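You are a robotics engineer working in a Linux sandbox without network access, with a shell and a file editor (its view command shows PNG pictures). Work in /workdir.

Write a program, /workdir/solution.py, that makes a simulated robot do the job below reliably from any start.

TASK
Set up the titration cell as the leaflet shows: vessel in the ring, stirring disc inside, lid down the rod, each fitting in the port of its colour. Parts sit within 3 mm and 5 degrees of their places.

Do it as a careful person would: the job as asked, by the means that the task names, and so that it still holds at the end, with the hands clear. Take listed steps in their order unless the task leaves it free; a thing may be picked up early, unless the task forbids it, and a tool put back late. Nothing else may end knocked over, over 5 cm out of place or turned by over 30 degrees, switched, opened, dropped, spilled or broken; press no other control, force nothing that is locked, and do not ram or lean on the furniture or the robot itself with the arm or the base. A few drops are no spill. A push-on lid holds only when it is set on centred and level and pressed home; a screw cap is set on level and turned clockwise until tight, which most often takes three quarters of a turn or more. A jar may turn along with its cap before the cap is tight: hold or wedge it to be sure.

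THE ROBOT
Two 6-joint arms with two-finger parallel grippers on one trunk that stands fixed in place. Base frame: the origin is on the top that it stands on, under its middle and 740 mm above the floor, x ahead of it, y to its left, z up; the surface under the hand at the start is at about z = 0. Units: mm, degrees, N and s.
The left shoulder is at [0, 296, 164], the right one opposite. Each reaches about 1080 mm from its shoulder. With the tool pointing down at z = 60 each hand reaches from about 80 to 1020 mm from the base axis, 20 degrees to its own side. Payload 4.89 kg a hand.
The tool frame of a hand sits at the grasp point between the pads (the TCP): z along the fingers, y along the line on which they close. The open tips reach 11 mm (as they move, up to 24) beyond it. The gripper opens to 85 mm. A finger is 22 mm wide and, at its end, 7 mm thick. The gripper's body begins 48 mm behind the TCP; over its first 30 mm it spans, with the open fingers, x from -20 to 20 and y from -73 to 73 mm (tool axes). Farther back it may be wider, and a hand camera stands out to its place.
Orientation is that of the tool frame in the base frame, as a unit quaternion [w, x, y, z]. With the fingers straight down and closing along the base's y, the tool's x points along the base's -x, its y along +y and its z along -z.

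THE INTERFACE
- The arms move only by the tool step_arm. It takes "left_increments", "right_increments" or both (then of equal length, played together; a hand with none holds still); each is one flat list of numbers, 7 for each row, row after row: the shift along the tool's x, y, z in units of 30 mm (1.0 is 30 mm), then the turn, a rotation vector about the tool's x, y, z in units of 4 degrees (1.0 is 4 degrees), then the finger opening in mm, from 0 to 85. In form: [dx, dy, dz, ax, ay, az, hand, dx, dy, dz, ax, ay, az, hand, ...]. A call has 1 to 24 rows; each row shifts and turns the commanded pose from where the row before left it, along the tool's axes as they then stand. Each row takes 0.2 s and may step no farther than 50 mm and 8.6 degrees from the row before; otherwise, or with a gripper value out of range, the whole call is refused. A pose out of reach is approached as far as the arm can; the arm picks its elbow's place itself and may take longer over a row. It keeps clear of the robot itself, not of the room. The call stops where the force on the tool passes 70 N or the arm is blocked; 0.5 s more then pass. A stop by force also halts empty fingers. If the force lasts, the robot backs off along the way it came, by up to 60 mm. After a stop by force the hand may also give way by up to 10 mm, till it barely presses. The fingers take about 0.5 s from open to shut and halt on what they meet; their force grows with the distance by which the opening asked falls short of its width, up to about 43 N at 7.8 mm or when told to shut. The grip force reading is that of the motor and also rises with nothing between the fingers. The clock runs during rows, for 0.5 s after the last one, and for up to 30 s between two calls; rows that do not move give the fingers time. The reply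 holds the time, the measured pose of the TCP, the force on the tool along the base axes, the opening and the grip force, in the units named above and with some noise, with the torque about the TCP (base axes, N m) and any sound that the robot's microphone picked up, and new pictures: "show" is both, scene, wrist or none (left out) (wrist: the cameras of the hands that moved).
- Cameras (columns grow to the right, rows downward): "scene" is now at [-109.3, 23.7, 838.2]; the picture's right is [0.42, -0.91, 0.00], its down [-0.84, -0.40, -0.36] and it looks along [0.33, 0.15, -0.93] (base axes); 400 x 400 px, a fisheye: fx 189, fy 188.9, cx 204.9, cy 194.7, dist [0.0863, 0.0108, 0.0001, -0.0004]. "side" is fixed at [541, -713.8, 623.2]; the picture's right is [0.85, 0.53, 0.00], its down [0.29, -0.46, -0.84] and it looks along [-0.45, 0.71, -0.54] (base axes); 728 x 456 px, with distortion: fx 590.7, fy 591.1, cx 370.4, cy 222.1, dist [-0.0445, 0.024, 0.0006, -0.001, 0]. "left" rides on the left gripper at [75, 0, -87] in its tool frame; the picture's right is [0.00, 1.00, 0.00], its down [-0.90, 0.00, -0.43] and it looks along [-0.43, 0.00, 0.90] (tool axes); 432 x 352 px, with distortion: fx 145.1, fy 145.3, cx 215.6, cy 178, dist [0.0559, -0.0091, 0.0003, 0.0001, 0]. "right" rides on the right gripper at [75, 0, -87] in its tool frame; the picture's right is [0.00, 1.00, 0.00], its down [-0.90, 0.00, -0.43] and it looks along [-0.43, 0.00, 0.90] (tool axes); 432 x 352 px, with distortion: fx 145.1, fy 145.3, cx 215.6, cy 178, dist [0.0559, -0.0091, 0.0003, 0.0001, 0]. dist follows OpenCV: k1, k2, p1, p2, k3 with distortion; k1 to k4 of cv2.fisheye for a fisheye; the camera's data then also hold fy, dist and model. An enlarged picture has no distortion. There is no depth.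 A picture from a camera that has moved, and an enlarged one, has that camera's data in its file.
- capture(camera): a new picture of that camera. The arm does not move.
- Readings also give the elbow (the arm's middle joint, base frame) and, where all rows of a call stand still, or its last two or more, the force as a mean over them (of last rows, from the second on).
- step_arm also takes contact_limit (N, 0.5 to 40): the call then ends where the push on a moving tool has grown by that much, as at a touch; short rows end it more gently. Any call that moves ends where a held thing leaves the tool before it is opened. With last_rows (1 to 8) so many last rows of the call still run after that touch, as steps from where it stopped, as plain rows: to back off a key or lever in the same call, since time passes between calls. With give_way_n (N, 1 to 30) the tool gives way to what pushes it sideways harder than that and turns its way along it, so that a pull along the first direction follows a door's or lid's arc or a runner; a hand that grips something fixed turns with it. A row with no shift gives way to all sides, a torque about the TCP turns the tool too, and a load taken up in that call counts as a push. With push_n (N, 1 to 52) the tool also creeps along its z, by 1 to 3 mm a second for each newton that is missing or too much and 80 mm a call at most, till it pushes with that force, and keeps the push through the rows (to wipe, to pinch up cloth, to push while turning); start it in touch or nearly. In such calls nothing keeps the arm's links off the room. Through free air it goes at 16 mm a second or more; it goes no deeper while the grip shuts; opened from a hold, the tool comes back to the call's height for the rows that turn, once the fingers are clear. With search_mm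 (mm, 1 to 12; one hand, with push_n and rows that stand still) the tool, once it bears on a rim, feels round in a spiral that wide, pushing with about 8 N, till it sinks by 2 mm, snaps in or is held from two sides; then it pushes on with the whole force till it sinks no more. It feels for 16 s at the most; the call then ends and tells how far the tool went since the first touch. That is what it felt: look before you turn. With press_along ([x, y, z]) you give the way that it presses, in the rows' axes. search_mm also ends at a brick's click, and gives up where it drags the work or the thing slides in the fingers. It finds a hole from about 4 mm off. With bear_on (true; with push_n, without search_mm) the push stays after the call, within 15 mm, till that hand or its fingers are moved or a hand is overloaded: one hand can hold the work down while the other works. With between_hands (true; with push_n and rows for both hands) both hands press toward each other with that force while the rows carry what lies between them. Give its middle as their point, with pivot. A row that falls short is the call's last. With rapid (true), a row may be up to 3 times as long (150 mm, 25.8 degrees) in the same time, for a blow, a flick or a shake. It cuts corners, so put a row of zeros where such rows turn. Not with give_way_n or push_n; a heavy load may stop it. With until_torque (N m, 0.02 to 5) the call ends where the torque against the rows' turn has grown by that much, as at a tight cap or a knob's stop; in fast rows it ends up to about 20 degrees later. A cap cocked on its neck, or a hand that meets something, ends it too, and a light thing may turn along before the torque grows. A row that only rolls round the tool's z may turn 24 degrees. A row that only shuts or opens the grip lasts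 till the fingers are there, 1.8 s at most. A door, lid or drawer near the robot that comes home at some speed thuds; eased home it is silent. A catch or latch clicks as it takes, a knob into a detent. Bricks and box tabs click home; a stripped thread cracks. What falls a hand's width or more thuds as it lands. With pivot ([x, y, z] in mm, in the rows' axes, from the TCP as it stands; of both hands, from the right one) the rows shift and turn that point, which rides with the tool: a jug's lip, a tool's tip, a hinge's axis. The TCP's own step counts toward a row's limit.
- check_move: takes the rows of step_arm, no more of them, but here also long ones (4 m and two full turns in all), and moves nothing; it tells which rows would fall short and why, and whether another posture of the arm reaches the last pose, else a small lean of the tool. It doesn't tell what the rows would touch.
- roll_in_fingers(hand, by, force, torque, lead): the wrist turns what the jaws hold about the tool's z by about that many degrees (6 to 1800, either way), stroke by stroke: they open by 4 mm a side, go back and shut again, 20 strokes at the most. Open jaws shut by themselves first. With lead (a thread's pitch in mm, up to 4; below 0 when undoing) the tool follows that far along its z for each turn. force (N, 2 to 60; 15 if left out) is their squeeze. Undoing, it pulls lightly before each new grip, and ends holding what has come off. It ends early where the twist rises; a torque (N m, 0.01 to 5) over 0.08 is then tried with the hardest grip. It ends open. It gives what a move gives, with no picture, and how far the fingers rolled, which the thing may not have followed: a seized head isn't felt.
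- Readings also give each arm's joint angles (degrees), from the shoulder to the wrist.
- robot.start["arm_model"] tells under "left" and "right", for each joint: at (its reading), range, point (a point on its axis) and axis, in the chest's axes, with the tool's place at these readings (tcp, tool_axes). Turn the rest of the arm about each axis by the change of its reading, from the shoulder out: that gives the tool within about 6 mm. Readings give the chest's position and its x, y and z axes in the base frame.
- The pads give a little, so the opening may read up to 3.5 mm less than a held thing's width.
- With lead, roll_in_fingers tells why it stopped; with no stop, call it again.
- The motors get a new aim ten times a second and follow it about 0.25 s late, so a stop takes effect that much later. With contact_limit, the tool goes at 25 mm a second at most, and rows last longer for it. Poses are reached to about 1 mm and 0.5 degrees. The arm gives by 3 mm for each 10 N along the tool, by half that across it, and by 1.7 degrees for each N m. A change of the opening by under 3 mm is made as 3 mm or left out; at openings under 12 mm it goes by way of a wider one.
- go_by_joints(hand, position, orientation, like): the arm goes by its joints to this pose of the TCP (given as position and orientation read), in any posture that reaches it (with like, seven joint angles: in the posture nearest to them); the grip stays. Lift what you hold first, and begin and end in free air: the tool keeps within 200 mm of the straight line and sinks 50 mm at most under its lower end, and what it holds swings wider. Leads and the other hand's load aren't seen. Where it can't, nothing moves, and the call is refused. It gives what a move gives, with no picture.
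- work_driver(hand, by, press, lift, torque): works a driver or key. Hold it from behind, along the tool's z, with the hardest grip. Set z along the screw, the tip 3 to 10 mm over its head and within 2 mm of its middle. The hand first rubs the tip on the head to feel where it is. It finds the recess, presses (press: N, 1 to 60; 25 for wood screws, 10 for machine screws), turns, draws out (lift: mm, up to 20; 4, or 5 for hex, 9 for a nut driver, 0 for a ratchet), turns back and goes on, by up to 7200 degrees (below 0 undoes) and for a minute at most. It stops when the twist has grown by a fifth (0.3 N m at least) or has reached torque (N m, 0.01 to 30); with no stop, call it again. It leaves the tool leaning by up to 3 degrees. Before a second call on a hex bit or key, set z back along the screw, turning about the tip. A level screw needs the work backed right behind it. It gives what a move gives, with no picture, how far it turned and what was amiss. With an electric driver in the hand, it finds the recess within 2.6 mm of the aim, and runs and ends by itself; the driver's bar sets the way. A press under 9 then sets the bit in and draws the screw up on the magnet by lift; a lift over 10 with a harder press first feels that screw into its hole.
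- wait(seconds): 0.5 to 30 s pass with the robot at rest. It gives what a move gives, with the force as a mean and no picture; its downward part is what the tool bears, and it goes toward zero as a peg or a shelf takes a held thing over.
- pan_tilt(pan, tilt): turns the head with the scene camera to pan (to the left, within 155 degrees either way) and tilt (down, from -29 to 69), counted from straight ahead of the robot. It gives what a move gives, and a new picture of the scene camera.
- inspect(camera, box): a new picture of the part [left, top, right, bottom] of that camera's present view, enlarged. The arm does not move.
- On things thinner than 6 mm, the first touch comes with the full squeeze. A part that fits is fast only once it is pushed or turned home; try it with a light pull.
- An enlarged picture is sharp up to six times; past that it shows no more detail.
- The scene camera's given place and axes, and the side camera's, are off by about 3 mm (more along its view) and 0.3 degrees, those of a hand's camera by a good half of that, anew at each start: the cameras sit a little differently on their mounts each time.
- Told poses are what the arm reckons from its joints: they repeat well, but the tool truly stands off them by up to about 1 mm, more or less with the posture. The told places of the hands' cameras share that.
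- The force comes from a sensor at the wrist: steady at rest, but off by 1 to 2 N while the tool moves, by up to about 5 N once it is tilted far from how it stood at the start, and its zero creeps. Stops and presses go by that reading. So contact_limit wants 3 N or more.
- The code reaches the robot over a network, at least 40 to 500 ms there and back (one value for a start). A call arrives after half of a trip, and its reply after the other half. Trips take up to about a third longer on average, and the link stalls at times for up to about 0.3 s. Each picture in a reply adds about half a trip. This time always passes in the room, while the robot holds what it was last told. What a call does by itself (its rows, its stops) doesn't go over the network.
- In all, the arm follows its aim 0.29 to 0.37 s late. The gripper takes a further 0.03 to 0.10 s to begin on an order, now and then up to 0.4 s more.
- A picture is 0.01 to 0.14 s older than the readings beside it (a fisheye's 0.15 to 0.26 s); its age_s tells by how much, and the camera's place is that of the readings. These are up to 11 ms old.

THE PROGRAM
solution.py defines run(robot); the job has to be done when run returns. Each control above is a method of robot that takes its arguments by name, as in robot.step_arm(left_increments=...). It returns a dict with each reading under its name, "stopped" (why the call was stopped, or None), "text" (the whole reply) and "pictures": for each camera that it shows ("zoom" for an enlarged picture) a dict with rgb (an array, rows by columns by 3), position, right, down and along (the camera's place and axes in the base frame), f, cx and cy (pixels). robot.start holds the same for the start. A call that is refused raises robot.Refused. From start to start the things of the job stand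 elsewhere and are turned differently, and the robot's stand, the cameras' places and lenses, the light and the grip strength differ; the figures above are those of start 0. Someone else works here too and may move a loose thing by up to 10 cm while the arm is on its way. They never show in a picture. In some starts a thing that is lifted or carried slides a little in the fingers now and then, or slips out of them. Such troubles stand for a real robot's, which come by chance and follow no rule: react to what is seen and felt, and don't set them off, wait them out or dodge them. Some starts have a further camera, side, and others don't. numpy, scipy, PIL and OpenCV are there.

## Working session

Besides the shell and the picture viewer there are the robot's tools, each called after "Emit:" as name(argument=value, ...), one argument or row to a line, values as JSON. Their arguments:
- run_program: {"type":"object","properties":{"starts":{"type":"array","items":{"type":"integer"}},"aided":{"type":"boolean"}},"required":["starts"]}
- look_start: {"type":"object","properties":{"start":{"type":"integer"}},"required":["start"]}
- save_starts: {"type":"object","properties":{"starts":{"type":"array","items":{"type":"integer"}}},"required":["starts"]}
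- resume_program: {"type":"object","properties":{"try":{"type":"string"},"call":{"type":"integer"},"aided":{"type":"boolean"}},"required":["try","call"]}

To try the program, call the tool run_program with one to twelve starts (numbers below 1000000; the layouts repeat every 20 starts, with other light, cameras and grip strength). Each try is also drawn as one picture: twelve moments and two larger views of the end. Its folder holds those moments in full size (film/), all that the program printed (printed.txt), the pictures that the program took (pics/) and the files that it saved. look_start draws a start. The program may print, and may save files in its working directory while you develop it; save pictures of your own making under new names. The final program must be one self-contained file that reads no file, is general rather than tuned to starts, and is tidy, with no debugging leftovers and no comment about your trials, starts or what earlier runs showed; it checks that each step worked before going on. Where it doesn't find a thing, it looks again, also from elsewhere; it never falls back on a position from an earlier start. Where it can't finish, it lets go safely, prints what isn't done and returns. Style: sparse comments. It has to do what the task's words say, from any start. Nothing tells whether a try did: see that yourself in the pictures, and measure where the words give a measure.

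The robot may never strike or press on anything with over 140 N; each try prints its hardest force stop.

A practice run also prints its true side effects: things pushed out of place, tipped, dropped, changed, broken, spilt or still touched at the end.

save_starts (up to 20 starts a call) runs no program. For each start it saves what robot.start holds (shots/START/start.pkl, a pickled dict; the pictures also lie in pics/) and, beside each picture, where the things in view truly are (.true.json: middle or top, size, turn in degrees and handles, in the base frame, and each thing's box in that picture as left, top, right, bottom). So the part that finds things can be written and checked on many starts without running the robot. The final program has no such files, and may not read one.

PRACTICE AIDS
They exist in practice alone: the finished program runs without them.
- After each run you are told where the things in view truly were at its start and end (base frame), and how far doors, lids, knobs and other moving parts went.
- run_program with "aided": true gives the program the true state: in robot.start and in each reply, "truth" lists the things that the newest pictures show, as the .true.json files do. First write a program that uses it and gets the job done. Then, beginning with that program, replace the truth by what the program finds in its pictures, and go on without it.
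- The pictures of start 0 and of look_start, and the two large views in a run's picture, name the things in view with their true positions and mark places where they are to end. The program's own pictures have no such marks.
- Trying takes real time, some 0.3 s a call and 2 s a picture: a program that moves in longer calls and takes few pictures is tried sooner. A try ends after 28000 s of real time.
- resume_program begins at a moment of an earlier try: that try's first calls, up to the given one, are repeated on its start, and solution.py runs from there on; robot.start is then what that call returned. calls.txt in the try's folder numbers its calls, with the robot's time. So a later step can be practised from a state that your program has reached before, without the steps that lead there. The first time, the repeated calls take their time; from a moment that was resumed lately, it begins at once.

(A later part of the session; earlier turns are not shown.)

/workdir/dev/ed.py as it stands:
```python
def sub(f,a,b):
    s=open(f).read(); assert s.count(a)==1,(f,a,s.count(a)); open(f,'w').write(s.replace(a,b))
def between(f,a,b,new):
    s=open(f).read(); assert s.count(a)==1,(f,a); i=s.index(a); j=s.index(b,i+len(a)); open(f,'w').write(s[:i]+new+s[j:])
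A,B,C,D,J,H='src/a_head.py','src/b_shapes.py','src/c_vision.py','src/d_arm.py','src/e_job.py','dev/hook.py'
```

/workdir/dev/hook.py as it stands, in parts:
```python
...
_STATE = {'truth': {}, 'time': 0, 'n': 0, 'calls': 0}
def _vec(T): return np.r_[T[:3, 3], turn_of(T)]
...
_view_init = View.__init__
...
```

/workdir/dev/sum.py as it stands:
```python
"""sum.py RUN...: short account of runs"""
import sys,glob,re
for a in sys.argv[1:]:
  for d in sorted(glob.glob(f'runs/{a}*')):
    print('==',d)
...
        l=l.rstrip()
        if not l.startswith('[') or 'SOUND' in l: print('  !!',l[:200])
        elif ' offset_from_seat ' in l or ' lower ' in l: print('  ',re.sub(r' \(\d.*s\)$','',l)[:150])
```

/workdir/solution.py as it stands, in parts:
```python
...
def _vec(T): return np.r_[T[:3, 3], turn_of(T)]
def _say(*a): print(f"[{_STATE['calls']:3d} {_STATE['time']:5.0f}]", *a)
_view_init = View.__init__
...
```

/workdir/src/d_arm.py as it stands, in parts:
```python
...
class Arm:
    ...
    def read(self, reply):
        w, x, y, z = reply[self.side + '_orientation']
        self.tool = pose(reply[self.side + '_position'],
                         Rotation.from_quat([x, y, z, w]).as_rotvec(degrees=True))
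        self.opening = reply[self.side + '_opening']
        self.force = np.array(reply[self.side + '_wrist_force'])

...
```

Emit:
run_program(
  starts=[43,57,47,48,55,42,56,58],
)

```text
start 43: the program ran to its end; ended at 519 s after 302 calls; force stops 0; side effects: none; picture: runs/031_start43/film.png
truly, at the start (base frame, mm): titration stand middle [353.0, -49.0, 80.0], turned -113.0 degrees; titration vessel middle [376.0, 301.0, 46.0], turned -47.0 degrees; stirring disc middle [283.0, 251.0, 13.0], turned -92.0 degrees; cell lid middle [325.0, 118.0, 22.0], turned -80.0 degrees; septum plug middle [311.0, -348.0, 76.0], turned -115.0 degrees; dosing tip middle [347.0, -272.0, 61.0], turned -115.0 degrees; platinum electrode middle [293.0, -386.0, 69.0], turned -115.0 degrees; drying tube middle [329.0, -310.0, 102.0], turned -115.0 degrees; titration cell leaflet middle [590.0, -25.0, 133.0], turned -94.0 degrees; lens wipe box middle [640.0, -560.0, 35.0], turned -97.0 degrees; fitting holder middle [317.0, -327.0, 37.0], turned -115.0 degrees
truly, at the end (base frame, mm): titration stand middle [353.0, -49.0, 80.0], turned -113.0 degrees; titration vessel middle [340.0, -44.0, 86.0], turned -100.0 degrees; stirring disc middle [327.0, -53.0, 55.0], turned -115.0 degrees; cell lid middle [360.0, -53.0, 133.0], turned -113.0 degrees; septum plug middle [334.0, -28.0, 140.0], turned -123.0 degrees; dosing tip middle [324.0, -51.0, 125.0], turned -78.0 degrees; platinum electrode middle [356.0, -38.0, 133.0], turned -77.0 degrees; drying tube middle [347.0, -61.0, 166.0], turned -48.0 degrees
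 F [-0.3, 0.1, 0.0] (0.0s)
[260   453] release 23 -> 23.6 (0.0s)
[266   460]   fit#204 find_cell v[79, 80] g0.86 at [340.5 -44.8   0. ] tilt 0.0 hd -112.9 moved [-0.1 -0.6 -0. ]
[266   460] offset_from_seat platinum electrode [ 0.2  0.1 -0.5  0.4  0.   0. ] g0.89 #206 (0.4s)
[270   465]   fit#207 locate v[81, 82] g0.85 at [ 330.9 -311.7   74.4] tilt 0.4 hd -0.0 moved [ 0.8 -0.1 -0.6]
[270   465] locate drying tube [ 330.7 -311.6   74.4    0.     0.     0. ] g0.85 #207 (0.1s)
[271   465] plan_grasp drying tube tray 369 bite 21.5 tool [ 330.7 -311.6  144.3] tilt 0 lean 0 roll -5 swing 5/88 (0.5s)
[274   472]   fit#208 pick v[83] g0.90 at [ 330.2 -311.    75.3] tilt 0.6 hd -0.0 moved [-0.8  0.8  0.9]
[274   472]   fit#209 pick v[81, 82, 83] g0.76 at [ 330.8 -311.1   73.1] tilt 0.0 hd -0.0 moved [ 0.2  0.5 -1.3]
[277   479] take drying tube opening 16.4 held [  0.5   0.   69.8  -0.2 180.    0.5] (0.0s)
[281   484]   fit#210 sight_load v[84] g0.65 at [ 330.2 -311.2  217.1] tilt 0.6 hd -0.0 moved [ 0.  -0.   0.5 -0.   0.3  0. ]
[281   484]   fit#211 sight_load v[84] g0.66 at [ 330.1 -311.2  217.5] tilt 0.6 hd -0.0 moved [-0.2 -0.   0.8 -0.   0.2  0. ]
[281   484]   fit#212 sight_load v[84] g0.52 at [ 335.7 -311.3  205.1] tilt 7.0 hd 0.0 moved [ -1.7  -0.  -12.1  -0.   -6.8  -0. ]
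[285   490]   fit#213 find_cell v[85, 86] g0.85 at [340.7 -44.8   0. ] tilt 0.0 hd -112.9 moved [ 0.2 -0.  -0. ]
[289   496]   fit#214 sight_load v[87] g0.68 at [347.3 -61.8 161.2] tilt 0.3 hd 67.3 moved [-0.4 -0.   0.2 -0.   0.3  0. ]
[289   496]   fit#215 sight_load v[87] g0.66 at [347.3 -61.8 161.1] tilt 0.5 hd 67.3 moved [-0.2 -0.   0.1 -0.   0.5  0. ]
[289   496]   fit#216 sight_load v[87] g0.71 at [347.  -62.4 162.9] tilt 0.2 hd 67.3 moved [-1.6 -0.   1.9 -0.  -0.3  0. ]
[290   496]   fit#217 insert v[88] g0.75 at [340.7 -44.6   0. ] tilt 0.0 hd -112.8 moved [-0.   0.2  0. ]
[290   496]   fit#218 insert v[88] g0.75 at [340.7 -44.6   0. ] tilt 0.0 hd -112.9 moved [-0.   0.2  0. ]
[293   504] play stopped in row 4 (right hand): the force on the tool changed by as muc {'contact_limit': 4} at [348.  -60.3 206.4] F [-0.4, 1.0, -0.3] (0.0s)
[293   504] lower drying tube left -1.4 xy [0.1 0.4] F [-0.4, 1.0, -0.3] (0.0s)
[294   505] release 25 -> 25.2 (0.0s)
[300   513]   fit#219 find_cell v[89, 90] g0.82 at [340.4 -44.6   0. ] tilt 0.0 hd -112.6 moved [-0.3  0.   0. ]
[300   513] offset_from_seat drying tube [0.3 0.2 0.5 0.2 0.1 0. ] g0.86 #221 (0.4s)
The cell is set up.
views 91 cpu 32

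start 57: the program ran to its end; ended at 582 s after 306 calls; force stops 0; side effects: none; picture: runs/031_start57/film.png
truly, at the start (base frame, mm): titration stand middle [343.0, -113.0, 80.0], turned 70.0 degrees; titration vessel middle [346.0, 266.0, 48.0], turned 56.0 degrees; stirring disc middle [288.0, 183.0, 13.0], turned 112.0 degrees; cell lid middle [314.0, 80.0, 19.0], turned -155.0 degrees; septum plug middle [294.0, -369.0, 76.0], turned -84.0 degrees; dosing tip middle [285.0, -285.0, 61.0], turned -84.0 degrees; platinum electrode middle [299.0, -410.0, 69.0], turned -84.0 degrees; drying tube middle [289.0, -327.0, 102.0], turned -84.0 degrees; titration cell leaflet middle [569.0, -120.0, 133.0], turned -83.0 degrees; cell parts holder middle [299.0, 194.0, 4.0], turned -80.0 degrees
truly, at the end (base frame, mm): titration stand middle [344.0, -117.0, 80.0], turned 73.0 degrees; titration vessel middle [357.0, -121.0, 86.0], turned 7.0 degrees; stirring disc middle [363.0, -118.0, 55.0], turned -131.0 degrees; cell lid middle [337.0, -115.0, 133.0], turned 72.0 degrees; septum plug middle [366.0, -137.0, 140.0], turned 9.0 degrees; dosing tip middle [374.0, -113.0, 125.0], turned 50.0 degrees; platinum electrode middle [342.0, -129.0, 133.0], turned -56.0 degrees; drying tube middle [350.0, -106.0, 166.0], turned 4.0 degrees
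.1 0.3] F [0.1, 0.9, 0.5] (0.0s)
[264   512] release 23 -> 23.2 (0.0s)
[270   519]   fit#206 find_cell v[79, 80] g0.76 at [ 357.4 -121.2    0. ] tilt 0.0 hd 72.8 moved [-0.1 -0.   0. ]
[270   519] offset_from_seat platinum electrode [0.3 0.  0.8 0.7 0.2 0. ] g0.73 #208 (0.3s)
[274   525]   fit#209 locate v[81, 82] g0.73 at [ 288.5 -327.1   75.7] tilt 0.2 hd -0.0 moved [0.  0.8 0.3]
[274   525] locate drying tube [ 288.6 -327.    75.7    0.     0.     0. ] g0.73 #209 (0.1s)
[275   525] plan_grasp drying tube tray 376 bite 22.0 tool [ 288.6 -327.   145.6] tilt 0 lean 0 roll 5 swing 10/88 (0.6s)
[278   532]   fit#210 pick v[83] g0.74 at [ 288.7 -326.7   76.3] tilt 0.1 hd -0.0 moved [0.  0.3 0.7]
[278   532]   fit#211 pick v[81, 82, 83] g0.72 at [ 288.7 -326.7   75.9] tilt 0.0 hd 0.0 moved [0.1 0.2 0.2]
[281   539] take drying tube opening 16.4 held [ -0.2   0.   70.1  23.6 178.3   0.4] (0.0s)
[285   544]   fit#212 sight_load v[84] g0.63 at [ 288.9 -327.1  217.2] tilt 0.0 hd 0.0 moved [ 0.3 -0.  -0.1  0.  -0.   0. ]
[285   544]   fit#213 sight_load v[84] g0.63 at [ 288.9 -327.1  217.3] tilt 0.1 hd 0.0 moved [ 0.2 -0.   0.   0.  -0.1  0. ]
[285   544]   fit#214 sight_load v[84] g0.64 at [ 289.2 -327.2  216.5] tilt 0.3 hd 0.0 moved [ 0.8  0.  -0.8  0.   0.3  0. ]
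[289   551]   fit#215 find_cell v[85, 86] g0.77 at [ 357.8 -121.8    0. ] tilt 0.0 hd 72.7 moved [ 0.3 -0.5  0. ]
[293   558]   fit#216 sight_load v[87] g0.54 at [ 349.2 -106.3  160.6] tilt 0.3 hd 88.0 moved [-0.1 -0.   0.1 -0.   0.2  0. ]
[293   558]   fit#217 sight_load v[87] g0.54 at [ 349.1 -106.4  160.6] tilt 0.4 hd 88.0 moved [-0.  -0.   0.1 -0.   0.3  0. ]
[293   558]   fit#218 sight_load v[87] g0.55 at [ 349.1 -106.5  160.9] tilt 0.3 hd 88.0 moved [-0.3 -0.   0.4 -0.   0.2  0. ]
[294   558]   fit#219 insert v[88] g0.77 at [ 357.9 -121.3    0. ] tilt 0.0 hd 72.8 moved [0.1 0.4 0. ]
[294   558]   fit#220 insert v[88] g0.77 at [ 357.9 -121.3    0. ] tilt 0.0 hd 72.8 moved [0.1 0.4 0. ]
[297   566] play stopped in row 4 (right hand): the force on the tool changed by as muc {'contact_limit': 4} at [ 349.6 -105.9  209.6] F [-0.7, -0.2, 0.3] (0.0s)
[297   566] lower drying tube left 1.5 xy [-0.3 -0.1] F [-0.7, -0.2, 0.3] (0.0s)
[298   568] release 25 -> 24.8 (0.0s)
[304   576]   fit#221 find_cell v[89, 90] g0.75 at [ 358.  -121.4    0. ] tilt 0.0 hd 72.6 moved [ 0.2 -0.1  0. ]
[304   576] offset_from_seat drying tube [-0.1 -0.1  1.1 -0.2  0.1 -0. ] g0.73 #223 (0.4s)
The cell is set up.
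views 91 cpu 35

start 47: the program ran to its end; ended at 585 s after 353 calls; force stops 0; side effects: none; picture: runs/031_start47/film.png
truly, at the start (base frame, mm): titration stand middle [307.0, -170.0, 80.0], turned 106.0 degrees; titration vessel middle [303.0, 218.0, 48.0], turned -102.0 degrees; stirring disc middle [239.0, 232.0, 13.0], turned -102.0 degrees; cell lid middle [294.0, 101.0, 22.0], turned 114.0 degrees; septum plug middle [307.0, -420.0, 76.0], turned -95.0 degrees; dosing tip middle [314.0, -336.0, 61.0], turned -95.0 degrees; platinum electrode middle [303.0, -461.0, 69.0], turned -95.0 degrees; drying tube middle [311.0, -378.0, 102.0], turned -95.0 degrees; titration cell leaflet middle [534.0, -131.0, 133.0], turned -85.0 degrees; fitting holder middle [305.0, -398.0, 37.0], turned -95.0 degrees; lens wipe box middle [590.0, -610.0, 35.0], turned -97.0 degrees
truly, at the end (base frame, mm): titration stand middle [307.0, -170.0, 80.0], turned 106.0 degrees; titration vessel middle [321.0, -166.0, 86.0], turned -131.0 degrees; stirring disc middle [319.0, -165.0, 55.0], turned -128.0 degrees; cell lid middle [300.0, -173.0, 133.0], turned 106.0 degrees; septum plug middle [336.0, -176.0, 140.0], turned -1.0 degrees; dosing tip middle [330.0, -151.0, 125.0], turned 88.0 degrees; platinum electrode middle [312.0, -182.0, 133.0], turned -19.0 degrees; drying tube middle [306.0, -158.0, 166.0], turned 11.0 degrees; label tape roll middle [590.0, 390.0, 10.0], turned -90.0 degrees; titration cell leaflet middle [534.0, -131.0, 133.0], turned -85.0 degrees
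 (0.0s)
[311   518] release 23 -> 23.1 (0.0s)
[317   526]   fit#293 find_cell v[87, 88] g0.78 at [ 320.8 -165.7   -0. ] tilt 0.0 hd 105.0 moved [-0.9  0.1 -0. ]
[317   526] offset_from_seat platinum electrode [-0.2  0.  -0.5 -0.4  0.2 -0. ] g0.77 #295 (0.3s)
[321   532]   fit#296 locate v[89, 90] g0.75 at [ 313.  -378.2   73.3] tilt 0.5 hd 0.0 moved [ 1.3 -0.  -0.7]
[321   532] locate drying tube [ 312.7 -378.1   73.3    0.     0.     0. ] g0.75 #296 (0.1s)
[322   532] plan_grasp drying tube tray 379 bite 22.0 tool [ 312.7 -378.1  143.3] tilt 0 lean 0 roll -7 swing 22/88 (0.7s)
[325   538]   fit#297 pick v[91] g0.78 at [ 311.6 -377.6   75.2] tilt 0.6 hd 0.0 moved [-1.5  0.6  1.9]
[325   538]   fit#298 pick v[89, 90, 91] g0.68 at [ 312.5 -378.    72.8] tilt 0.0 hd 0.0 moved [-0.2  0.1 -0.5]
[328   545] take drying tube opening 16.5 held [  0.6   0.   70.1  23.2 178.5  -0. ] (0.0s)
[332   550]   fit#299 sight_load v[92] g0.53 at [ 311.7 -377.6  217.2] tilt 0.5 hd 0.0 moved [-0.2  0.   0.2 -0.   0.5  0. ]
[332   550]   fit#300 sight_load v[92] g0.52 at [ 311.7 -377.6  217. ] tilt 0.7 hd 0.0 moved [ 0.   0.   0.  -0.   0.7  0. ]
[332   550]   fit#301 sight_load v[92] g0.58 at [ 310.9 -377.4  219.1] tilt 0.4 hd -0.0 moved [-1.8  0.   2.1 -0.  -0.4 -0. ]
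[336   557]   fit#302 find_cell v[93, 94] g0.83 at [ 321.2 -165.3   -0. ] tilt 0.0 hd 105.2 moved [0.4 0.3 0. ]
[340   563]   fit#303 sight_load v[95] g0.61 at [ 306.2 -156.8  161.1] tilt 0.2 hd 105.2 moved [-0.5 -0.   0.1 -0.   0.2  0. ]
[340   563]   fit#304 sight_load v[95] g0.61 at [ 306.2 -156.8  161.1] tilt 0.4 hd 105.2 moved [-0.4 -0.   0.2 -0.   0.3  0. ]
[340   563]   fit#305 sight_load v[95] g0.64 at [ 306.2 -157.8  163.4] tilt 0.5 hd 105.2 moved [-2.1 -0.   2.5 -0.  -0.5  0. ]
[341   563]   fit#306 insert v[96] g0.76 at [ 321.3 -165.4   -0. ] tilt 0.0 hd 105.3 moved [ 0.1 -0.1 -0. ]
[341   563]   fit#307 insert v[96] g0.76 at [ 321.3 -165.4   -0. ] tilt 0.0 hd 105.3 moved [ 0.1 -0.1 -0. ]
[344   571] play stopped in row 6 (right hand): the force on the tool changed by as muc {'contact_limit': 4} at [ 305.7 -155.8  206.9] F [-0.3, 0.1, 0.8] (0.0s)
[344   571] lower drying tube left -1.2 xy [-0.3  0.2] F [-0.3, 0.1, 0.8] (0.0s)
[345   572] release 25 -> 24.9 (0.0s)
[351   579]   fit#308 find_cell v[97, 98] g0.78 at [ 321.5 -166.7   -0. ] tilt 0.0 hd 105.5 moved [ 0.2 -1.2  0. ]
[351   579] offset_from_seat drying tube [ 0.1 -0.2  0.6 -0.4 -0.4 -0. ] g0.81 #310 (0.4s)
The cell is set up.
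views 99 cpu 41

start 48: the program ran to its end; ended at 225 s after 170 calls; force stops 0; side effects: tc disc on the floor; picture: runs/031_start48/film.png
truly, at the start (base frame, mm): titration stand middle [335.0, 46.0, 80.0], turned -177.0 degrees; titration vessel middle [341.0, 409.0, 48.0], turned -105.0 degrees; stirring disc middle [277.0, 427.0, 13.0], turned -105.0 degrees; cell lid middle [337.0, 274.0, 22.0], turned 39.0 degrees; septum plug middle [317.0, -181.0, 76.0], turned -76.0 degrees; dosing tip middle [296.0, -99.0, 61.0], turned -76.0 degrees; platinum electrode middle [327.0, -221.0, 69.0], turned -76.0 degrees; drying tube middle [307.0, -140.0, 102.0], turned -76.0 degrees; titration cell leaflet middle [558.0, 166.0, 133.0], turned -97.0 degrees; fitting holder middle [308.0, -161.0, 37.0], turned -76.0 degrees; lens wipe box middle [640.0, -410.0, 35.0], turned -97.0 degrees; label tape roll middle [640.0, 590.0, 10.0], turned -90.0 degrees
truly, at the end (base frame, mm): titration stand middle [335.0, 46.0, 80.0], turned -177.0 degrees; titration vessel middle [335.0, 60.0, 86.0], turned -178.0 degrees; stirring disc middle [173.0, 1071.0, -729.0], turned 34.0 degrees; cell lid middle [337.0, 274.0, 22.0], turned 39.0 degrees; septum plug middle [317.0, -181.0, 76.0], turned -76.0 degrees; dosing tip middle [296.0, -99.0, 61.0], turned -76.0 degrees; platinum electrode middle [327.0, -221.0, 69.0], turned -76.0 degrees; drying tube middle [307.0, -140.0, 102.0], turned -76.0 degrees; cell parts holder middle [298.0, 359.0, 4.0], turned -105.0 degrees; titration cell leaflet middle [558.0, 166.0, 133.0], turned -97.0 degrees; lens wipe box middle [640.0, -410.0, 35.0], turned -97.0 degrees; label tape roll middle [640.0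, 590.0, 10.0], turned -90.0 degrees
.8  0.  -0.  -0. ]
[138   193]   fit#143 sight_load v[54] g0.70 at [345.1 344.5 299.8] tilt 9.9 hd -30.2 moved [ 0.6 -0.  -2.8  0.  -0.  -0. ]
[142   197] free_spot [330.6 399.4   8. ] (0.1s)
stirring disc: there is no room to lay it flat
[144   198]   fit#144 sight_load v[57] g0.65 at [344.6 344.3 302.1] tilt 10.0 hd -30.1 moved [-0.  -0.  -0.4  0.   0.   0. ]
[144   198]   fit#145 sight_load v[57] g0.70 at [345.2 344.3 301.1] tilt 10.0 hd -30.1 moved [ 0.3 -0.  -1.5  0.   0.  -0. ]
[144   198]   fit#146 sight_load v[57] g0.72 at [345.8 344.3 300.2] tilt 10.0 hd -30.1 moved [ 0.8 -0.  -2.5  0.  -0.  -0. ]
[148   202] free_spot [330.6 399.4   8. ] (0.1s)
stirring disc: there is no room to lay it flat
[150   204]   fit#147 sight_load v[60] g0.65 at [344.2 344.2 302.6] tilt 10.0 hd -30.0 moved [-0.3 -0.  -0.4 -0.   0.   0. ]
[150   204]   fit#148 sight_load v[60] g0.67 at [344.9 344.2 301.2] tilt 10.0 hd -30.0 moved [ 0.2  0.  -2.  -0.  -0.   0. ]
[150   204]   fit#149 sight_load v[60] g0.67 at [345.1 344.2 301. ] tilt 10.0 hd -30.0 moved [ 0.3  0.  -2.3 -0.  -0.   0. ]
[154   207] free_spot [330.6 399.4   8. ] (0.1s)
stirring disc: there is no room to lay it flat
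[156   209]   fit#150 sight_load v[63] g0.65 at [344.1 344.1 302.7] tilt 10.0 hd -30.0 moved [-0.4 -0.  -0.5  0.   0.   0. ]
[156   209]   fit#151 sight_load v[63] g0.67 at [344.9 344.1 301.4] tilt 10.0 hd -30.0 moved [ 0.1 -0.  -1.9 -0.  -0.  -0. ]
[156   209]   fit#152 sight_load v[63] g0.68 at [345.  344.1 301.2] tilt 10.0 hd -30.0 moved [ 0.2  0.  -2.1 -0.  -0.   0. ]
[160   213] free_spot [330.6 399.4   8. ] (0.1s)
stirring disc: there is no room to lay it flat
[162   214]   fit#153 sight_load v[66] g0.63 at [344.6 344.6 301.5] tilt 10.0 hd -30.0 moved [-0.3 -0.  -0.5  0.   0.   0. ]
[162   214]   fit#154 sight_load v[66] g0.69 at [345.4 344.6 300.2] tilt 10.0 hd -30.0 moved [ 0.2 -0.  -1.9  0.  -0.  -0. ]
[162   214]   fit#155 sight_load v[66] g0.69 at [345.6 344.6 299.8] tilt 10.0 hd -30.0 moved [ 0.4 -0.  -2.3  0.  -0.  -0. ]
[166   218] free_spot [330.6 399.4   8. ] (0.1s)
stirring disc: there is no room to lay it flat
[168   222] SOUND heard: thud
[168   222] play stopped in row 4 (left hand): the held thing left the tool; the comman {} at [280.3 428.9 202.1] F [-0.3, 0.1, 0.1] (0.0s)
[169   223] release 40 -> 39.9 (0.0s)
it slipped out of the fingers
[170   225] SOUND heard: thud, thud
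Not done: stirring disc, lid, septum plug, dosing tip, platinum electrode, drying tube
views 69 cpu 22

start 55: the program ran to its end; ended at 216 s after 179 calls; force stops 0; side effects: none; picture: runs/031_start55/film.png
truly, at the start (base frame, mm): titration stand middle [342.0, 77.0, 80.0], turned 66.0 degrees; titration vessel middle [344.0, 412.0, 48.0], turned -33.0 degrees; stirring disc middle [272.0, 406.0, 13.0], turned -100.0 degrees; cell lid middle [371.0, 309.0, 22.0], turned -97.0 degrees; septum plug middle [349.0, -149.0, 76.0], turned -56.0 degrees; dosing tip middle [302.0, -80.0, 61.0], turned -56.0 degrees; platinum electrode middle [372.0, -184.0, 69.0], turned -56.0 degrees; drying tube middle [326.0, -115.0, 102.0], turned -56.0 degrees; label tape roll middle [640.0, 590.0, 10.0], turned -90.0 degrees; titration cell leaflet middle [593.0, 28.0, 133.0], turned -87.0 degrees; fitting holder middle [334.0, -134.0, 37.0], turned -56.0 degrees; lens wipe box middle [640.0, -410.0, 35.0], turned -97.0 degrees
truly, at the end (base frame, mm): titration stand middle [342.0, 77.0, 80.0], turned 66.0 degrees; titration vessel middle [355.0, 72.0, 86.0], turned -101.0 degrees; stirring disc middle [273.0, 407.0, 13.0], turned -95.0 degrees; cell lid middle [371.0, 309.0, 22.0], turned -97.0 degrees; septum plug middle [349.0, -149.0, 76.0], turned -56.0 degrees; dosing tip middle [302.0, -80.0, 61.0], turned -56.0 degrees; platinum electrode middle [372.0, -184.0, 69.0], turned -56.0 degrees; drying tube middle [326.0, -115.0, 102.0], turned -56.0 degrees; lens wipe box middle [640.0, -410.0, 35.0], turned -97.0 degrees
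0. ]
[139   171]   fit#142 sight_load v[54] g0.68 at [344.8 344.6 301.9] tilt 10.0 hd -15.0 moved [-0.1  0.  -0.2 -0.   0.  -0. ]
[139   171]   fit#143 sight_load v[54] g0.68 at [344.7 344.6 302.1] tilt 10.0 hd -15.0 moved [-0.2  0.  -0.  -0.   0.  -0. ]
[143   174] free_spot [324.5 402.4   8. ] (0.1s)
stirring disc: there is no room to lay it flat
[145   175]   fit#144 sight_load v[57] g0.68 at [345.1 344.  302.3] tilt 10.0 hd -15.0 moved [ 0.   0.  -0.1 -0.   0.   0. ]
[145   175]   fit#145 sight_load v[57] g0.69 at [345.3 344.  302.1] tilt 10.0 hd -15.0 moved [ 0.1  0.  -0.4 -0.   0.   0. ]
[145   175]   fit#146 sight_load v[57] g0.69 at [345.6 344.  301.5] tilt 10.0 hd -15.0 moved [ 0.4  0.  -1.  -0.  -0.   0. ]
[149   178] free_spot [324.5 402.4   8. ] (0.1s)
stirring disc: there is no room to lay it flat
[151   180]   fit#147 sight_load v[60] g0.67 at [344.6 344.5 302.8] tilt 10.0 hd -15.0 moved [-0.1  0.   0.1 -0.   0.  -0. ]
[151   180]   fit#148 sight_load v[60] g0.67 at [344.5 344.5 303. ] tilt 10.0 hd -15.0 moved [-0.2  0.   0.3 -0.   0.  -0. ]
[151   180]   fit#149 sight_load v[60] g0.67 at [344.1 344.5 303.6] tilt 10.0 hd -15.0 moved [-0.5  0.   1.  -0.   0.  -0. ]
[155   182] free_spot [324.5 402.4   8. ] (0.1s)
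stirring disc: there is no room to lay it flat
[157   184]   fit#150 sight_load v[63] g0.70 at [345.1 344.6 301.9] tilt 10.0 hd -15.0 moved [ 0.  -0.  -0.4  0.   0.  -0. ]
[157   184]   fit#151 sight_load v[63] g0.70 at [345.4 344.6 301.3] tilt 10.0 hd -15.0 moved [ 0.3 -0.  -1.   0.  -0.  -0. ]
[157   184]   fit#152 sight_load v[63] g0.71 at [345.7 344.6 300.9] tilt 10.0 hd -15.0 moved [ 0.5 -0.  -1.5  0.  -0.  -0. ]
[161   187] free_spot [324.5 402.4   8. ] (0.1s)
stirring disc: there is no room to lay it flat
[163   188]   fit#153 sight_load v[66] g0.70 at [344.4 344.7 302.9] tilt 10.0 hd -15.0 moved [-0.1  0.  -0.2 -0.   0.  -0. ]
[163   188]   fit#154 sight_load v[66] g0.71 at [344.7 344.7 302.5] tilt 10.0 hd -15.0 moved [ 0.1  0.  -0.7 -0.  -0.   0. ]
[163   188]   fit#155 sight_load v[66] g0.71 at [344.9 344.7 302. ] tilt 10.0 hd -15.0 moved [ 0.2  0.  -1.1 -0.  -0.   0. ]
[167   191] free_spot [324.5 402.4   8. ] (0.1s)
stirring disc: there is no room to lay it flat
[172   204] play stopped in row 8 (left hand): TOUCH {'contact_limit': 5} at [276.8 407.7  36.2] F [-0.5, -0.2, 1.2] (0.0s)
[174   207] release 40 -> 40.3 (0.0s)
Not done: stirring disc, lid, septum plug, dosing tip, platinum electrode, drying tube
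views 69 cpu 21

start 42: the program ran to its end; ended at 495 s after 308 calls; force stops 0; side effects: none; picture: runs/031_start42/film.png
truly, at the start (base frame, mm): titration stand middle [343.0, -50.0, 80.0], turned 19.0 degrees; titration vessel middle [361.0, 283.0, 48.0], turned -113.0 degrees; stirring disc middle [280.0, 253.0, 13.0], turned 61.0 degrees; cell lid middle [293.0, 121.0, 22.0], turned -115.0 degrees; septum plug middle [308.0, -312.0, 76.0], turned -104.0 degrees; dosing tip middle [329.0, -231.0, 61.0], turned -104.0 degrees; platinum electrode middle [298.0, -353.0, 69.0], turned -104.0 degrees; drying tube middle [319.0, -272.0, 102.0], turned -104.0 degrees; titration cell leaflet middle [583.0, 35.0, 133.0], turned -89.0 degrees; lens wipe box middle [640.0, -560.0, 35.0], turned -97.0 degrees; fitting holder middle [310.0, -291.0, 37.0], turned -104.0 degrees; cell parts holder middle [298.0, 203.0, 4.0], turned -100.0 degrees
truly, at the end (base frame, mm): titration stand middle [345.0, -52.0, 80.0], turned 18.0 degrees; titration vessel middle [349.0, -64.0, 86.0], turned -153.0 degrees; stirring disc middle [338.0, -55.0, 55.0], turned 64.0 degrees; cell lid middle [343.0, -44.0, 133.0], turned 19.0 degrees; septum plug middle [342.0, -80.0, 140.0], turned -108.0 degrees; dosing tip middle [365.0, -72.0, 125.0], turned -128.0 degrees; platinum electrode middle [333.0, -56.0, 133.0], turned 19.0 degrees; drying tube middle [357.0, -48.0, 166.0], turned -86.0 degrees
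lectrode [ 0.3  0.3 -0.4 -0.3 -0.3 -0. ] g0.79 #204 (0.4s)
[274   433]   fit#205 locate v[81, 82] g0.64 at [ 318.3 -271.5   76.4] tilt 0.3 hd -0.0 moved [0.6 0.5 1. ]
[274   433] locate drying tube [ 318.3 -271.7   76.4    0.     0.     0. ] g0.64 #205 (0.1s)
[275   433] plan_grasp drying tube tray 369 bite 21.5 tool [ 318.3 -271.7  146.4] tilt 0 lean 0 roll 3 swing -3/88 (0.8s)
[278   438]   fit#206 pick v[83] g0.83 at [ 318.1 -271.5   76.4] tilt 0.3 hd -0.0 moved [-0.3  0.3 -0.1]
[278   438]   fit#207 pick v[81, 82, 83] g0.71 at [ 318.2 -271.4   75.6] tilt 0.0 hd 0.0 moved [-0.1  0.2 -0.9]
[281   444] take drying tube opening 16.1 held [  0.4   0.   70.1   0.  179.9   0.2] (0.0s)
[285   449]   fit#208 sight_load v[84] g0.66 at [ 317.8 -271.8  216.9] tilt 0.1 hd 0.0 moved [ 0.3  0.   0.1  0.  -0.1  0. ]
[285   449]   fit#209 sight_load v[84] g0.65 at [ 317.7 -271.8  217.2] tilt 0.3 hd 0.0 moved [ 0.1  0.   0.4  0.  -0.3  0. ]
[285   449]   fit#210 sight_load v[84] g0.66 at [ 317.9 -271.8  216.8] tilt 0.1 hd 0.0 moved [ 0.4  0.   0.   0.  -0.1  0. ]
[289   454]   fit#211 find_cell v[85, 86] g0.77 at [349.4 -64.7   0. ] tilt 0.0 hd 17.1 moved [0.1 0.5 0. ]
[293   459]   fit#212 sight_load v[87] g0.60 at [358.1 -48.8 159.5] tilt 0.6 hd 16.9 moved [-0.5  0.  -1.1  0.  -0.4 -0. ]
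[293   459]   fit#213 sight_load v[87] g0.62 at [358.6 -48.7 158.4] tilt 0.5 hd 16.9 moved [ 0.2  0.  -2.2  0.  -0.2  0. ]
[293   459]   fit#214 sight_load v[87] g0.62 at [358.7 -48.6 158. ] tilt 0.3 hd 16.9 moved [ 0.5  0.  -2.6  0.  -0.1  0. ]
[294   459]   fit#215 insert v[88] g0.77 at [349.6 -64.6   0. ] tilt 0.0 hd 17.1 moved [ 0.2  0.1 -0. ]
[294   459]   fit#216 insert v[88] g0.77 at [349.6 -64.6   0. ] tilt 0.0 hd 17.1 moved [ 0.1  0.1 -0. ]
[296   463] play stopped in row 8 (right hand): the force on the tool changed by as muc {'contact_limit': 14} at [359.  -48.6 224.6] F [-0.2, 0.3, 0.6] (0.0s)
[296   463] lower drying tube left 16.5 xy [0.6 0.4] F [-0.2, 0.3, 0.6] (0.0s)
[299   483] play stopped in row 4 (right hand): the force on the tool changed by as muc {'contact_limit': 4} at [357.9 -48.1 210. ] F [0.8, -0.5, 1.0] (0.0s)
[299   483] lower drying tube left 1.9 xy [-0.1  0.3] F [0.8, -0.5, 1.0] (0.0s)
[300   485] release 25 -> 25.3 (0.0s)
[306   491]   fit#217 find_cell v[89, 90] g0.79 at [349.7 -64.    0. ] tilt 0.0 hd 18.4 moved [0.2 0.6 0. ]
[306   491] offset_from_seat drying tube [-0.1  0.3  0.7 -0.1  0.1  0. ] g0.84 #219 (0.4s)
The cell is set up.
views 91 cpu 35

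start 56: the program ran to its end; ended at 462 s after 306 calls; force stops 0; side effects: none; picture: runs/031_start56/film.png
truly, at the start (base frame, mm): titration stand middle [239.0, -67.0, 80.0], turned -68.0 degrees; titration vessel middle [330.0, 220.0, 48.0], turned -34.0 degrees; stirring disc middle [235.0, 211.0, 13.0], turned -89.0 degrees; cell lid middle [315.0, 83.0, 22.0], turned -172.0 degrees; septum plug middle [287.0, -311.0, 76.0], turned -90.0 degrees; dosing tip middle [286.0, -227.0, 61.0], turned -90.0 degrees; platinum electrode middle [287.0, -353.0, 69.0], turned -90.0 degrees; drying tube middle [286.0, -269.0, 102.0], turned -90.0 degrees; lens wipe box middle [590.0, -560.0, 35.0], turned -97.0 degrees; titration cell leaflet middle [509.0, -129.0, 133.0], turned -94.0 degrees; fitting holder middle [282.0, -290.0, 37.0], turned -90.0 degrees
truly, at the end (base frame, mm): titration stand middle [238.0, -67.0, 80.0], turned -68.0 degrees; titration vessel middle [225.0, -73.0, 86.0], turned -36.0 degrees; stirring disc middle [227.0, -73.0, 55.0], turned -112.0 degrees; cell lid middle [246.0, -65.0, 133.0], turned -67.0 degrees; septum plug middle [210.0, -67.0, 140.0], turned 20.0 degrees; dosing tip middle [220.0, -89.0, 125.0], turned -37.0 degrees; platinum electrode middle [232.0, -57.0, 133.0], turned -36.0 degrees; drying tube middle [243.0, -80.0, 166.0], turned 23.0 degrees; label tape roll middle [590.0, 440.0, 10.0], turned -90.0 degrees
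F [0.9, 0.5, 1.1] (0.0s)
[264   408] release 23 -> 23.3 (0.0s)
[270   413]   fit#207 find_cell v[79, 80] g0.84 at [225.6 -72.8   0. ] tilt 0.0 hd -67.1 moved [-0.1  0.   0. ]
[270   413] offset_from_seat platinum electrode [ 0.  -0.3  0.1  0.1  0.2 -0. ] g0.85 #209 (0.3s)
[274   417]   fit#210 locate v[81, 82] g0.84 at [ 286.5 -268.6   75. ] tilt 0.3 hd -0.0 moved [0.5 0.6 0.8]
[274   417] locate drying tube [ 286.3 -268.6   75.     0.     0.     0. ] g0.84 #210 (0.1s)
[275   417] plan_grasp drying tube tray 304 bite 21.5 tool [ 286.3 -268.6  144.9] tilt 0 lean 0 roll 5 swing -5/88 (0.7s)
[278   422]   fit#211 pick v[83] g0.86 at [ 286.2 -268.5   75.6] tilt 0.4 hd 0.0 moved [-0.4  0.2  0.6]
[278   422]   fit#212 pick v[81, 82, 83] g0.84 at [ 286.2 -268.5   74.8] tilt 0.0 hd -0.0 moved [-0.1  0.1 -0.1]
[281   429] take drying tube opening 16.6 held [  0.6   0.   70.   -0.2 180.   -0.2] (0.0s)
[285   433]   fit#213 sight_load v[84] g0.40 at [ 286.5 -268.3  217.5] tilt 0.1 hd 0.0 moved [ 0.2  0.   0.2  0.  -0.1  0. ]
[285   433]   fit#214 sight_load v[84] g0.43 at [ 300.5 -268.3  214.8] tilt 14.3 hd -0.0 moved [ -0.1  -0.   -4.3  -0.  -14.3  -0. ]
[285   433]   fit#215 sight_load v[84] g0.46 at [ 297.5 -268.3  222.4] tilt 17.7 hd 0.0 moved [ -6.4  -0.    2.5  -0.  -17.7  -0. ]
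[289   439]   fit#216 find_cell v[85, 86] g0.85 at [225.9 -72.8   0. ] tilt 0.0 hd -67.0 moved [ 0.3 -0.  -0. ]
[293   444]   fit#217 sight_load v[87] g0.78 at [242.2 -79.3 160.4] tilt 0.2 hd 112.9 moved [-0.1  0.   0.1  0.  -0.  -0. ]
[293   444]   fit#218 sight_load v[87] g0.78 at [242.2 -79.3 160.4] tilt 0.2 hd 112.9 moved [-0.1  0.   0.1  0.  -0.  -0. ]
[293   444]   fit#219 sight_load v[87] g0.77 at [242.2 -79.5 160.8] tilt 0.3 hd 112.9 moved [-0.5  0.   0.5  0.  -0.2 -0. ]
[294   444]   fit#220 insert v[88] g0.72 at [225.8 -72.9   0. ] tilt 0.0 hd -67.1 moved [-0.1 -0.1  0. ]
[294   444]   fit#221 insert v[88] g0.72 at [225.8 -72.9   0. ] tilt 0.0 hd -67.1 moved [-0.1 -0.1  0. ]
[297   450] play stopped in row 4 (right hand): the force on the tool changed by as muc {'contact_limit': 4} at [242.  -78.8 208.6] F [0.8, 0.8, 0.9] (0.0s)
[297   450] lower drying tube left 0.6 xy [0.2 0.2] F [0.8, 0.8, 0.9] (0.0s)
[298   451] release 25 -> 25.2 (0.0s)
[304   457]   fit#222 find_cell v[89, 90] g0.83 at [225.9 -72.9   0. ] tilt 0.0 hd -66.8 moved [ 0.1 -0.  -0. ]
[304   457] offset_from_seat drying tube [ 0.1  0.3  0.3  0.2  0.1 -0. ] g0.89 #224 (0.4s)
The cell is set up.
views 91 cpu 35

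start 58: the program ran to its end; ended at 566 s after 318 calls; force stops 0; side effects: none; picture: runs/031_start58/film.png
truly, at the start (base frame, mm): titration stand middle [348.0, -4.0, 80.0], turned 160.0 degrees; titration vessel middle [378.0, 312.0, 48.0], turned -89.0 degrees; stirring disc middle [312.0, 312.0, 13.0], turned -89.0 degrees; cell lid middle [363.0, 188.0, 22.0], turned -35.0 degrees; septum plug middle [297.0, -249.0, 76.0], turned -95.0 degrees; dosing tip middle [303.0, -166.0, 61.0], turned -95.0 degrees; platinum electrode middle [293.0, -291.0, 69.0], turned -95.0 degrees; drying tube middle [300.0, -208.0, 102.0], turned -95.0 degrees; lens wipe box middle [640.0, -510.0, 35.0], turned -97.0 degrees; titration cell leaflet middle [573.0, -20.0, 133.0], turned -91.0 degrees; cell parts holder middle [350.0, 252.0, 4.0], turned -89.0 degrees; label tape roll middle [640.0, 490.0, 10.0], turned -90.0 degrees
truly, at the end (base frame, mm): titration stand middle [315.0, 57.0, 80.0], turned 160.0 degrees; titration vessel middle [321.0, 70.0, 86.0], turned -156.0 degrees; stirring disc middle [321.0, 69.0, 55.0], turned -156.0 degrees; cell lid middle [314.0, 50.0, 133.0], turned 159.0 degrees; septum plug middle [338.0, 77.0, 140.0], turned -115.0 degrees; dosing tip middle [315.0, 86.0, 125.0], turned 170.0 degrees; platinum electrode middle [329.0, 53.0, 133.0], turned -34.0 degrees; drying tube middle [306.0, 62.0, 166.0], turned -130.0 degrees; lens wipe box middle [640.0, -510.0, 35.0], turned -97.0 degrees
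-0.4] F [-1.9, -0.6, 1.5] (0.0s)
[276   498] release 23 -> 23.1 (0.0s)
[282   506]   fit#223 find_cell v[87, 88] g0.80 at [321.6  69.6   0. ] tilt 0.0 hd 159.7 moved [0.5 0.2 0. ]
[282   506] offset_from_seat platinum electrode [-0.4  0.1  0.   0.1  0.4 -0. ] g0.83 #225 (0.3s)
[286   512]   fit#226 locate v[89, 90] g0.78 at [ 299.7 -208.3   74.4] tilt 0.2 hd -0.0 moved [ 0.5  0.2 -0.3]
[286   512] locate drying tube [ 299.8 -208.1   74.4    0.     0.     0. ] g0.78 #226 (0.1s)
[287   512] plan_grasp drying tube tray 417 bite 21.5 tool [ 299.8 -208.1  144.4] tilt 0 lean 0 roll 2 swing -17/88 (0.6s)
[290   518]   fit#227 pick v[91] g0.82 at [ 299.8 -207.8   75.4] tilt 0.3 hd -0.0 moved [-0.1  0.5  0.9]
[290   518]   fit#228 pick v[89, 90, 91] g0.72 at [ 299.7 -207.7   75.3] tilt 0.0 hd 0.0 moved [-0.   0.4  0.8]
[293   526] take drying tube opening 16.5 held [  -0.2    0.    69.7   23.4 -178.2    0.2] (0.0s)
[297   531]   fit#229 sight_load v[92] g0.73 at [ 299.7 -208.2  217. ] tilt 0.1 hd 0.0 moved [-0.1  0.  -0.4  0.  -0.1  0. ]
[297   531]   fit#230 sight_load v[92] g0.73 at [ 299.8 -208.1  216.7] tilt 0.0 hd 0.0 moved [ 0.1  0.  -0.7  0.   0.   0. ]
[297   531]   fit#231 sight_load v[92] g0.73 at [ 300.  -208.1  216.2] tilt 0.3 hd 0.0 moved [ 0.6  0.  -1.2  0.   0.3  0. ]
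[301   537]   fit#232 find_cell v[93, 94] g0.82 at [321.3  69.7   0. ] tilt 0.0 hd 159.7 moved [-0.3  0.1  0. ]
[305   544]   fit#233 sight_load v[95] g0.46 at [305.2  62.3 160.4] tilt 0.2 hd -35.6 moved [-0.1  0.   0.   0.  -0.1 -0. ]
[305   544]   fit#234 sight_load v[95] g0.46 at [305.2  62.3 160.4] tilt 0.2 hd -35.6 moved [-0.   0.  -0.   0.  -0.1 -0. ]
[305   544]   fit#235 sight_load v[95] g0.47 at [305.   62.3 160.7] tilt 0.2 hd -35.6 moved [-0.3  0.   0.3  0.  -0.2 -0. ]
[306   544]   fit#236 insert v[96] g0.73 at [321.6  70.    0. ] tilt 0.0 hd 159.6 moved [0.3 0.3 0. ]
[306   544]   fit#237 insert v[96] g0.73 at [321.5  70.    0. ] tilt 0.0 hd 159.6 moved [0.3 0.3 0. ]
[309   551] play stopped in row 4 (right hand): the force on the tool changed by as muc {'contact_limit': 4} at [305.   62.9 208.8] F [-0.4, -0.6, 1.3] (0.0s)
[309   551] lower drying tube left 1.1 xy [-0.1 -0.1] F [-0.4, -0.6, 1.3] (0.0s)
[310   553] release 25 -> 24.9 (0.0s)
[316   560]   fit#238 find_cell v[97, 98] g0.75 at [321.6  69.7   0. ] tilt 0.0 hd 159.6 moved [ 0.  -0.3  0. ]
[316   560] offset_from_seat drying tube [-0.1 -0.1  0.5  0.1 -0.1 -0. ] g0.78 #240 (0.4s)
The cell is set up.
views 99 cpu 41
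```

```bash
cd /workdir && cat > /tmp/e.py <<'E'
exec(open('dev/ed.py').read())
sub(H,'''def _say(*a): print(f"[{_STATE['calls']:3d} {_STATE['time']:5.0f}]", *a)''','''_print, _TXT = print, open('log.txt', 'w')
def _say(*a): _print(f"[{_STATE['calls']:3d} {_STATE['time']:5.0f}]", *a, file=_TXT, flush=True)
def print(*a): _print(*a); _print(*a, file=_TXT, flush=True)''')
sub('dev/sum.py',"for l in open(d+'/printed.txt'):","for l in open((glob.glob(d+'/log.txt') or [d+'/printed.txt'])[0]):")
E
python /tmp/e.py; for s in 43 42 57 47 56 58; do echo == $s; grep -E "stirring disc|^[a-z]" runs/031_start$s/printed.txt | cut -c1-170; done; for s in 48 55; do echo == $s; grep -E "stirring disc|SOUND|out of reach|reaches" runs/031_start$s/printed.txt | head -12 | cut -c1-200; done
```

```text
== 43
[ 28    50] scan stirring disc False [285. 250.   6.] g0.00 (0.1s)
[ 66   120] locate stirring disc [284.5 250.2  10.6   0.    0.    0. ] g0.95 #108 (3.5s)
[ 67   120] plan_grasp stirring disc tray 978 bite 6.5 tool [284.5 250.2  36.3] tilt 0 lean 0 roll -6 swing -9/88 (1.7s)
[ 74   142] take stirring disc opening 21.2 held [   0.1    0.    25.8  -23.4 -178.4    0.2] (0.0s)
[ 89   165] lower stirring disc left 0.1 xy [ 0.3 -0.2] F [-0.3, 1.3, 0.5] (0.0s)
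[ 97   176] offset_from_seat stirring disc [14.  -7.9  0.1 -0.  -0.  -0. ] g0.66 #127 (0.6s)
views 91 cpu 32
== 42
[ 28    42] scan stirring disc False [280. 255.   6.] g0.00 (0.1s)
[ 66   101] locate stirring disc [280.8 253.6  10.    0.    0.    0. ] g0.94 #108 (3.5s)
[ 67   101] plan_grasp stirring disc tray 1246 bite 6.5 tool [280.8 253.6  35.7] tilt 0 lean 0 roll -7 swing -8/88 (2.0s)
[ 74   121] take stirring disc opening 21.1 held [  -0.1    0.    26.4  -23.6 -178.2    0. ] (0.0s)
[ 89   141] lower stirring disc left 0.4 xy [0.1 0. ] F [-0.1, 0.0, 0.3] (0.0s)
[ 97   149] offset_from_seat stirring disc [-6.9 12.6  0.6  0.   0.   0. ] g0.53 #127 (0.6s)
views 91 cpu 35
== 57
[ 28    54] scan stirring disc False [290.  182.5   6. ] g0.00 (0.1s)
[ 66   127] locate stirring disc [290.1 181.1   9.9 -14.2  -7.3   0. ] g0.87 #108 (3.5s)
[ 67   127] plan_grasp stirring disc tray 1502 bite 5.0 tool [287.3 186.7  36.3] tilt 16 lean 0 roll -48 swing -11/88 (3.3s)
[ 74   152] take stirring disc opening 21.6 held [   2.3    0.    26.1  -89.9 -155.8    0. ] (0.0s)
[ 90   178] lower stirring disc left 0.2 xy [0.2 0.1] F [0.0, -0.5, 0.6] (0.0s)
[ 98   189] offset_from_seat stirring disc [ 5.6 -3.9  0.2  0.   0.   0. ] g0.90 #127 (0.6s)
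views 91 cpu 35
== 47
[ 28    48] scan stirring disc False [237.5 232.5   6. ] g0.00 (0.1s)
[ 66   117] locate stirring disc [240.7 232.4   9.5   1.3 -12.    0. ] g0.93 #108 (3.6s)
[ 87   117] plan_grasp stirring disc tray 992 bite 6.5 tool [238.9 230.8  34.8] tilt 5 lean 10 roll 6 swing -21/88 (1.5s)
[ 94   144] take stirring disc opening 22.5 held [ -0.4   0.   25.1  22.2 168.4   2. ] (0.0s)
[115   180] offset_from_seat stirring disc None g0.14 #121 (0.6s)
[119   188] locate stirring disc [245.6 209.2   9.4   0.    0.    0. ] g0.92 #191 (3.6s)
[120   188] plan_grasp stirring disc tray 1296 bite 6.0 tool [245.6 209.2  35.2] tilt 0 lean 0 roll 5 swing -20/88 (2.2s)
[127   210] take stirring disc opening 21.9 held [  0.6   0.   26.3  23.4 178.4   0.2] (0.0s)
[142   233] lower stirring disc left 0.5 xy [-0.1  0.3] F [0.2, 0.2, -0.4] (0.0s)
[150   243] offset_from_seat stirring disc [ 1.6  0.9  0.4  0.   0.  -0. ] g0.76 #210 (0.6s)
views 99 cpu 41
== 56
[ 29    44] scan stirring disc False [235.  212.5   6. ] g0.00 (0.1s)
[ 67   102] locate stirring disc [235.2 211.7   9.3   0.    0.    0. ] g0.91 #108 (3.6s)
[ 68   102] plan_grasp stirring disc tray 967 bite 6.0 tool [235.2 211.7  35.1] tilt 0 lean 0 roll 6 swing -21/88 (1.6s)
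[ 75   121] take stirring disc opening 21.1 held [  1.7   0.   26.6  23.4 178.5  -0.5] (0.0s)
[ 90   140] lower stirring disc left 0.2 xy [ 0.1 -0.6] F [-0.1, -0.1, 0.2] (0.0s)
[ 98   148] offset_from_seat stirring disc [ 1.   0.7 -0.1 -0.  -0.   0. ] g0.70 #127 (0.6s)
views 91 cpu 35
== 58
[ 44    86] scan stirring disc False [312.5 312.5   6. ] g0.00 (0.1s)
[ 82   156] locate stirring disc [312.  311.3  10.3   0.    0.    0. ] g0.95 #120 (3.7s)
[ 83   156] plan_grasp stirring disc tray 1004 bite 6.5 tool [312.  311.3  36. ] tilt 0 lean 0 roll 9 swing 6/88 (1.9s)
[ 90   178] take stirring disc opening 21.1 held [   0.4    0.    26.4   23.7 -178.2    0.2] (0.0s)
[105   202] lower stirring disc left 0.2 xy [ 0.2 -0.1] F [0.4, -0.7, 0.9] (0.0s)
[113   212] offset_from_seat stirring disc [ 0.3  0.3 -0.1 -0.   0.  -0. ] g0.88 #139 (0.6s)
views 99 cpu 41
== 48
[ 27    46] scan stirring disc False [277.5 430.    6. ] g0.00 (0.1s)
[ 65   113] locate stirring disc [276.5 426.8   8.9   0.    0.    0. ] g0.94 #108 (3.5s)
[ 66   113] plan_grasp stirring disc tray 975 bite 4.5 tool [279.2 428.3  36.2] tilt 10 lean 10 roll -8 swing 38/88 (1.0s)
[ 73   133] take stirring disc opening 21.3 held [ -0.6   0.   27.5 -44.3 164.5  -3.9] (0.0s)
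stirring disc: there is no room to lay it flat
stirring disc: there is no room to lay it flat
stirring disc: there is no room to lay it flat
stirring disc: there is no room to lay it flat
stirring disc: there is no room to lay it flat
stirring disc: there is no room to lay it flat
stirring disc: there is no room to lay it flat
stirring disc: there is no room to lay it flat
== 55
[ 28    43] scan stirring disc False [272.5 410.    6. ] g0.00 (0.1s)
[ 66   103] locate stirring disc [271.6 406.3   9.3   0.    0.    0. ] g0.95 #108 (3.6s)
[ 67   103] plan_grasp stirring disc tray 961 bite 4.5 tool [274.6 407.1  36.6] tilt 10 lean 10 roll -16 swing 31/88 (1.0s)
[ 74   122] take stirring disc opening 22.1 held [ -0.3   0.   27.4 -22.2 168.7  -2.2] (0.0s)
stirring disc: there is no room to lay it flat
stirring disc: there is no room to lay it flat
stirring disc: there is no room to lay it flat
stirring disc: there is no room to lay it flat
stirring disc: there is no room to lay it flat
stirring disc: there is no room to lay it flat
stirring disc: there is no room to lay it flat
stirring disc: there is no room to lay it flat
```

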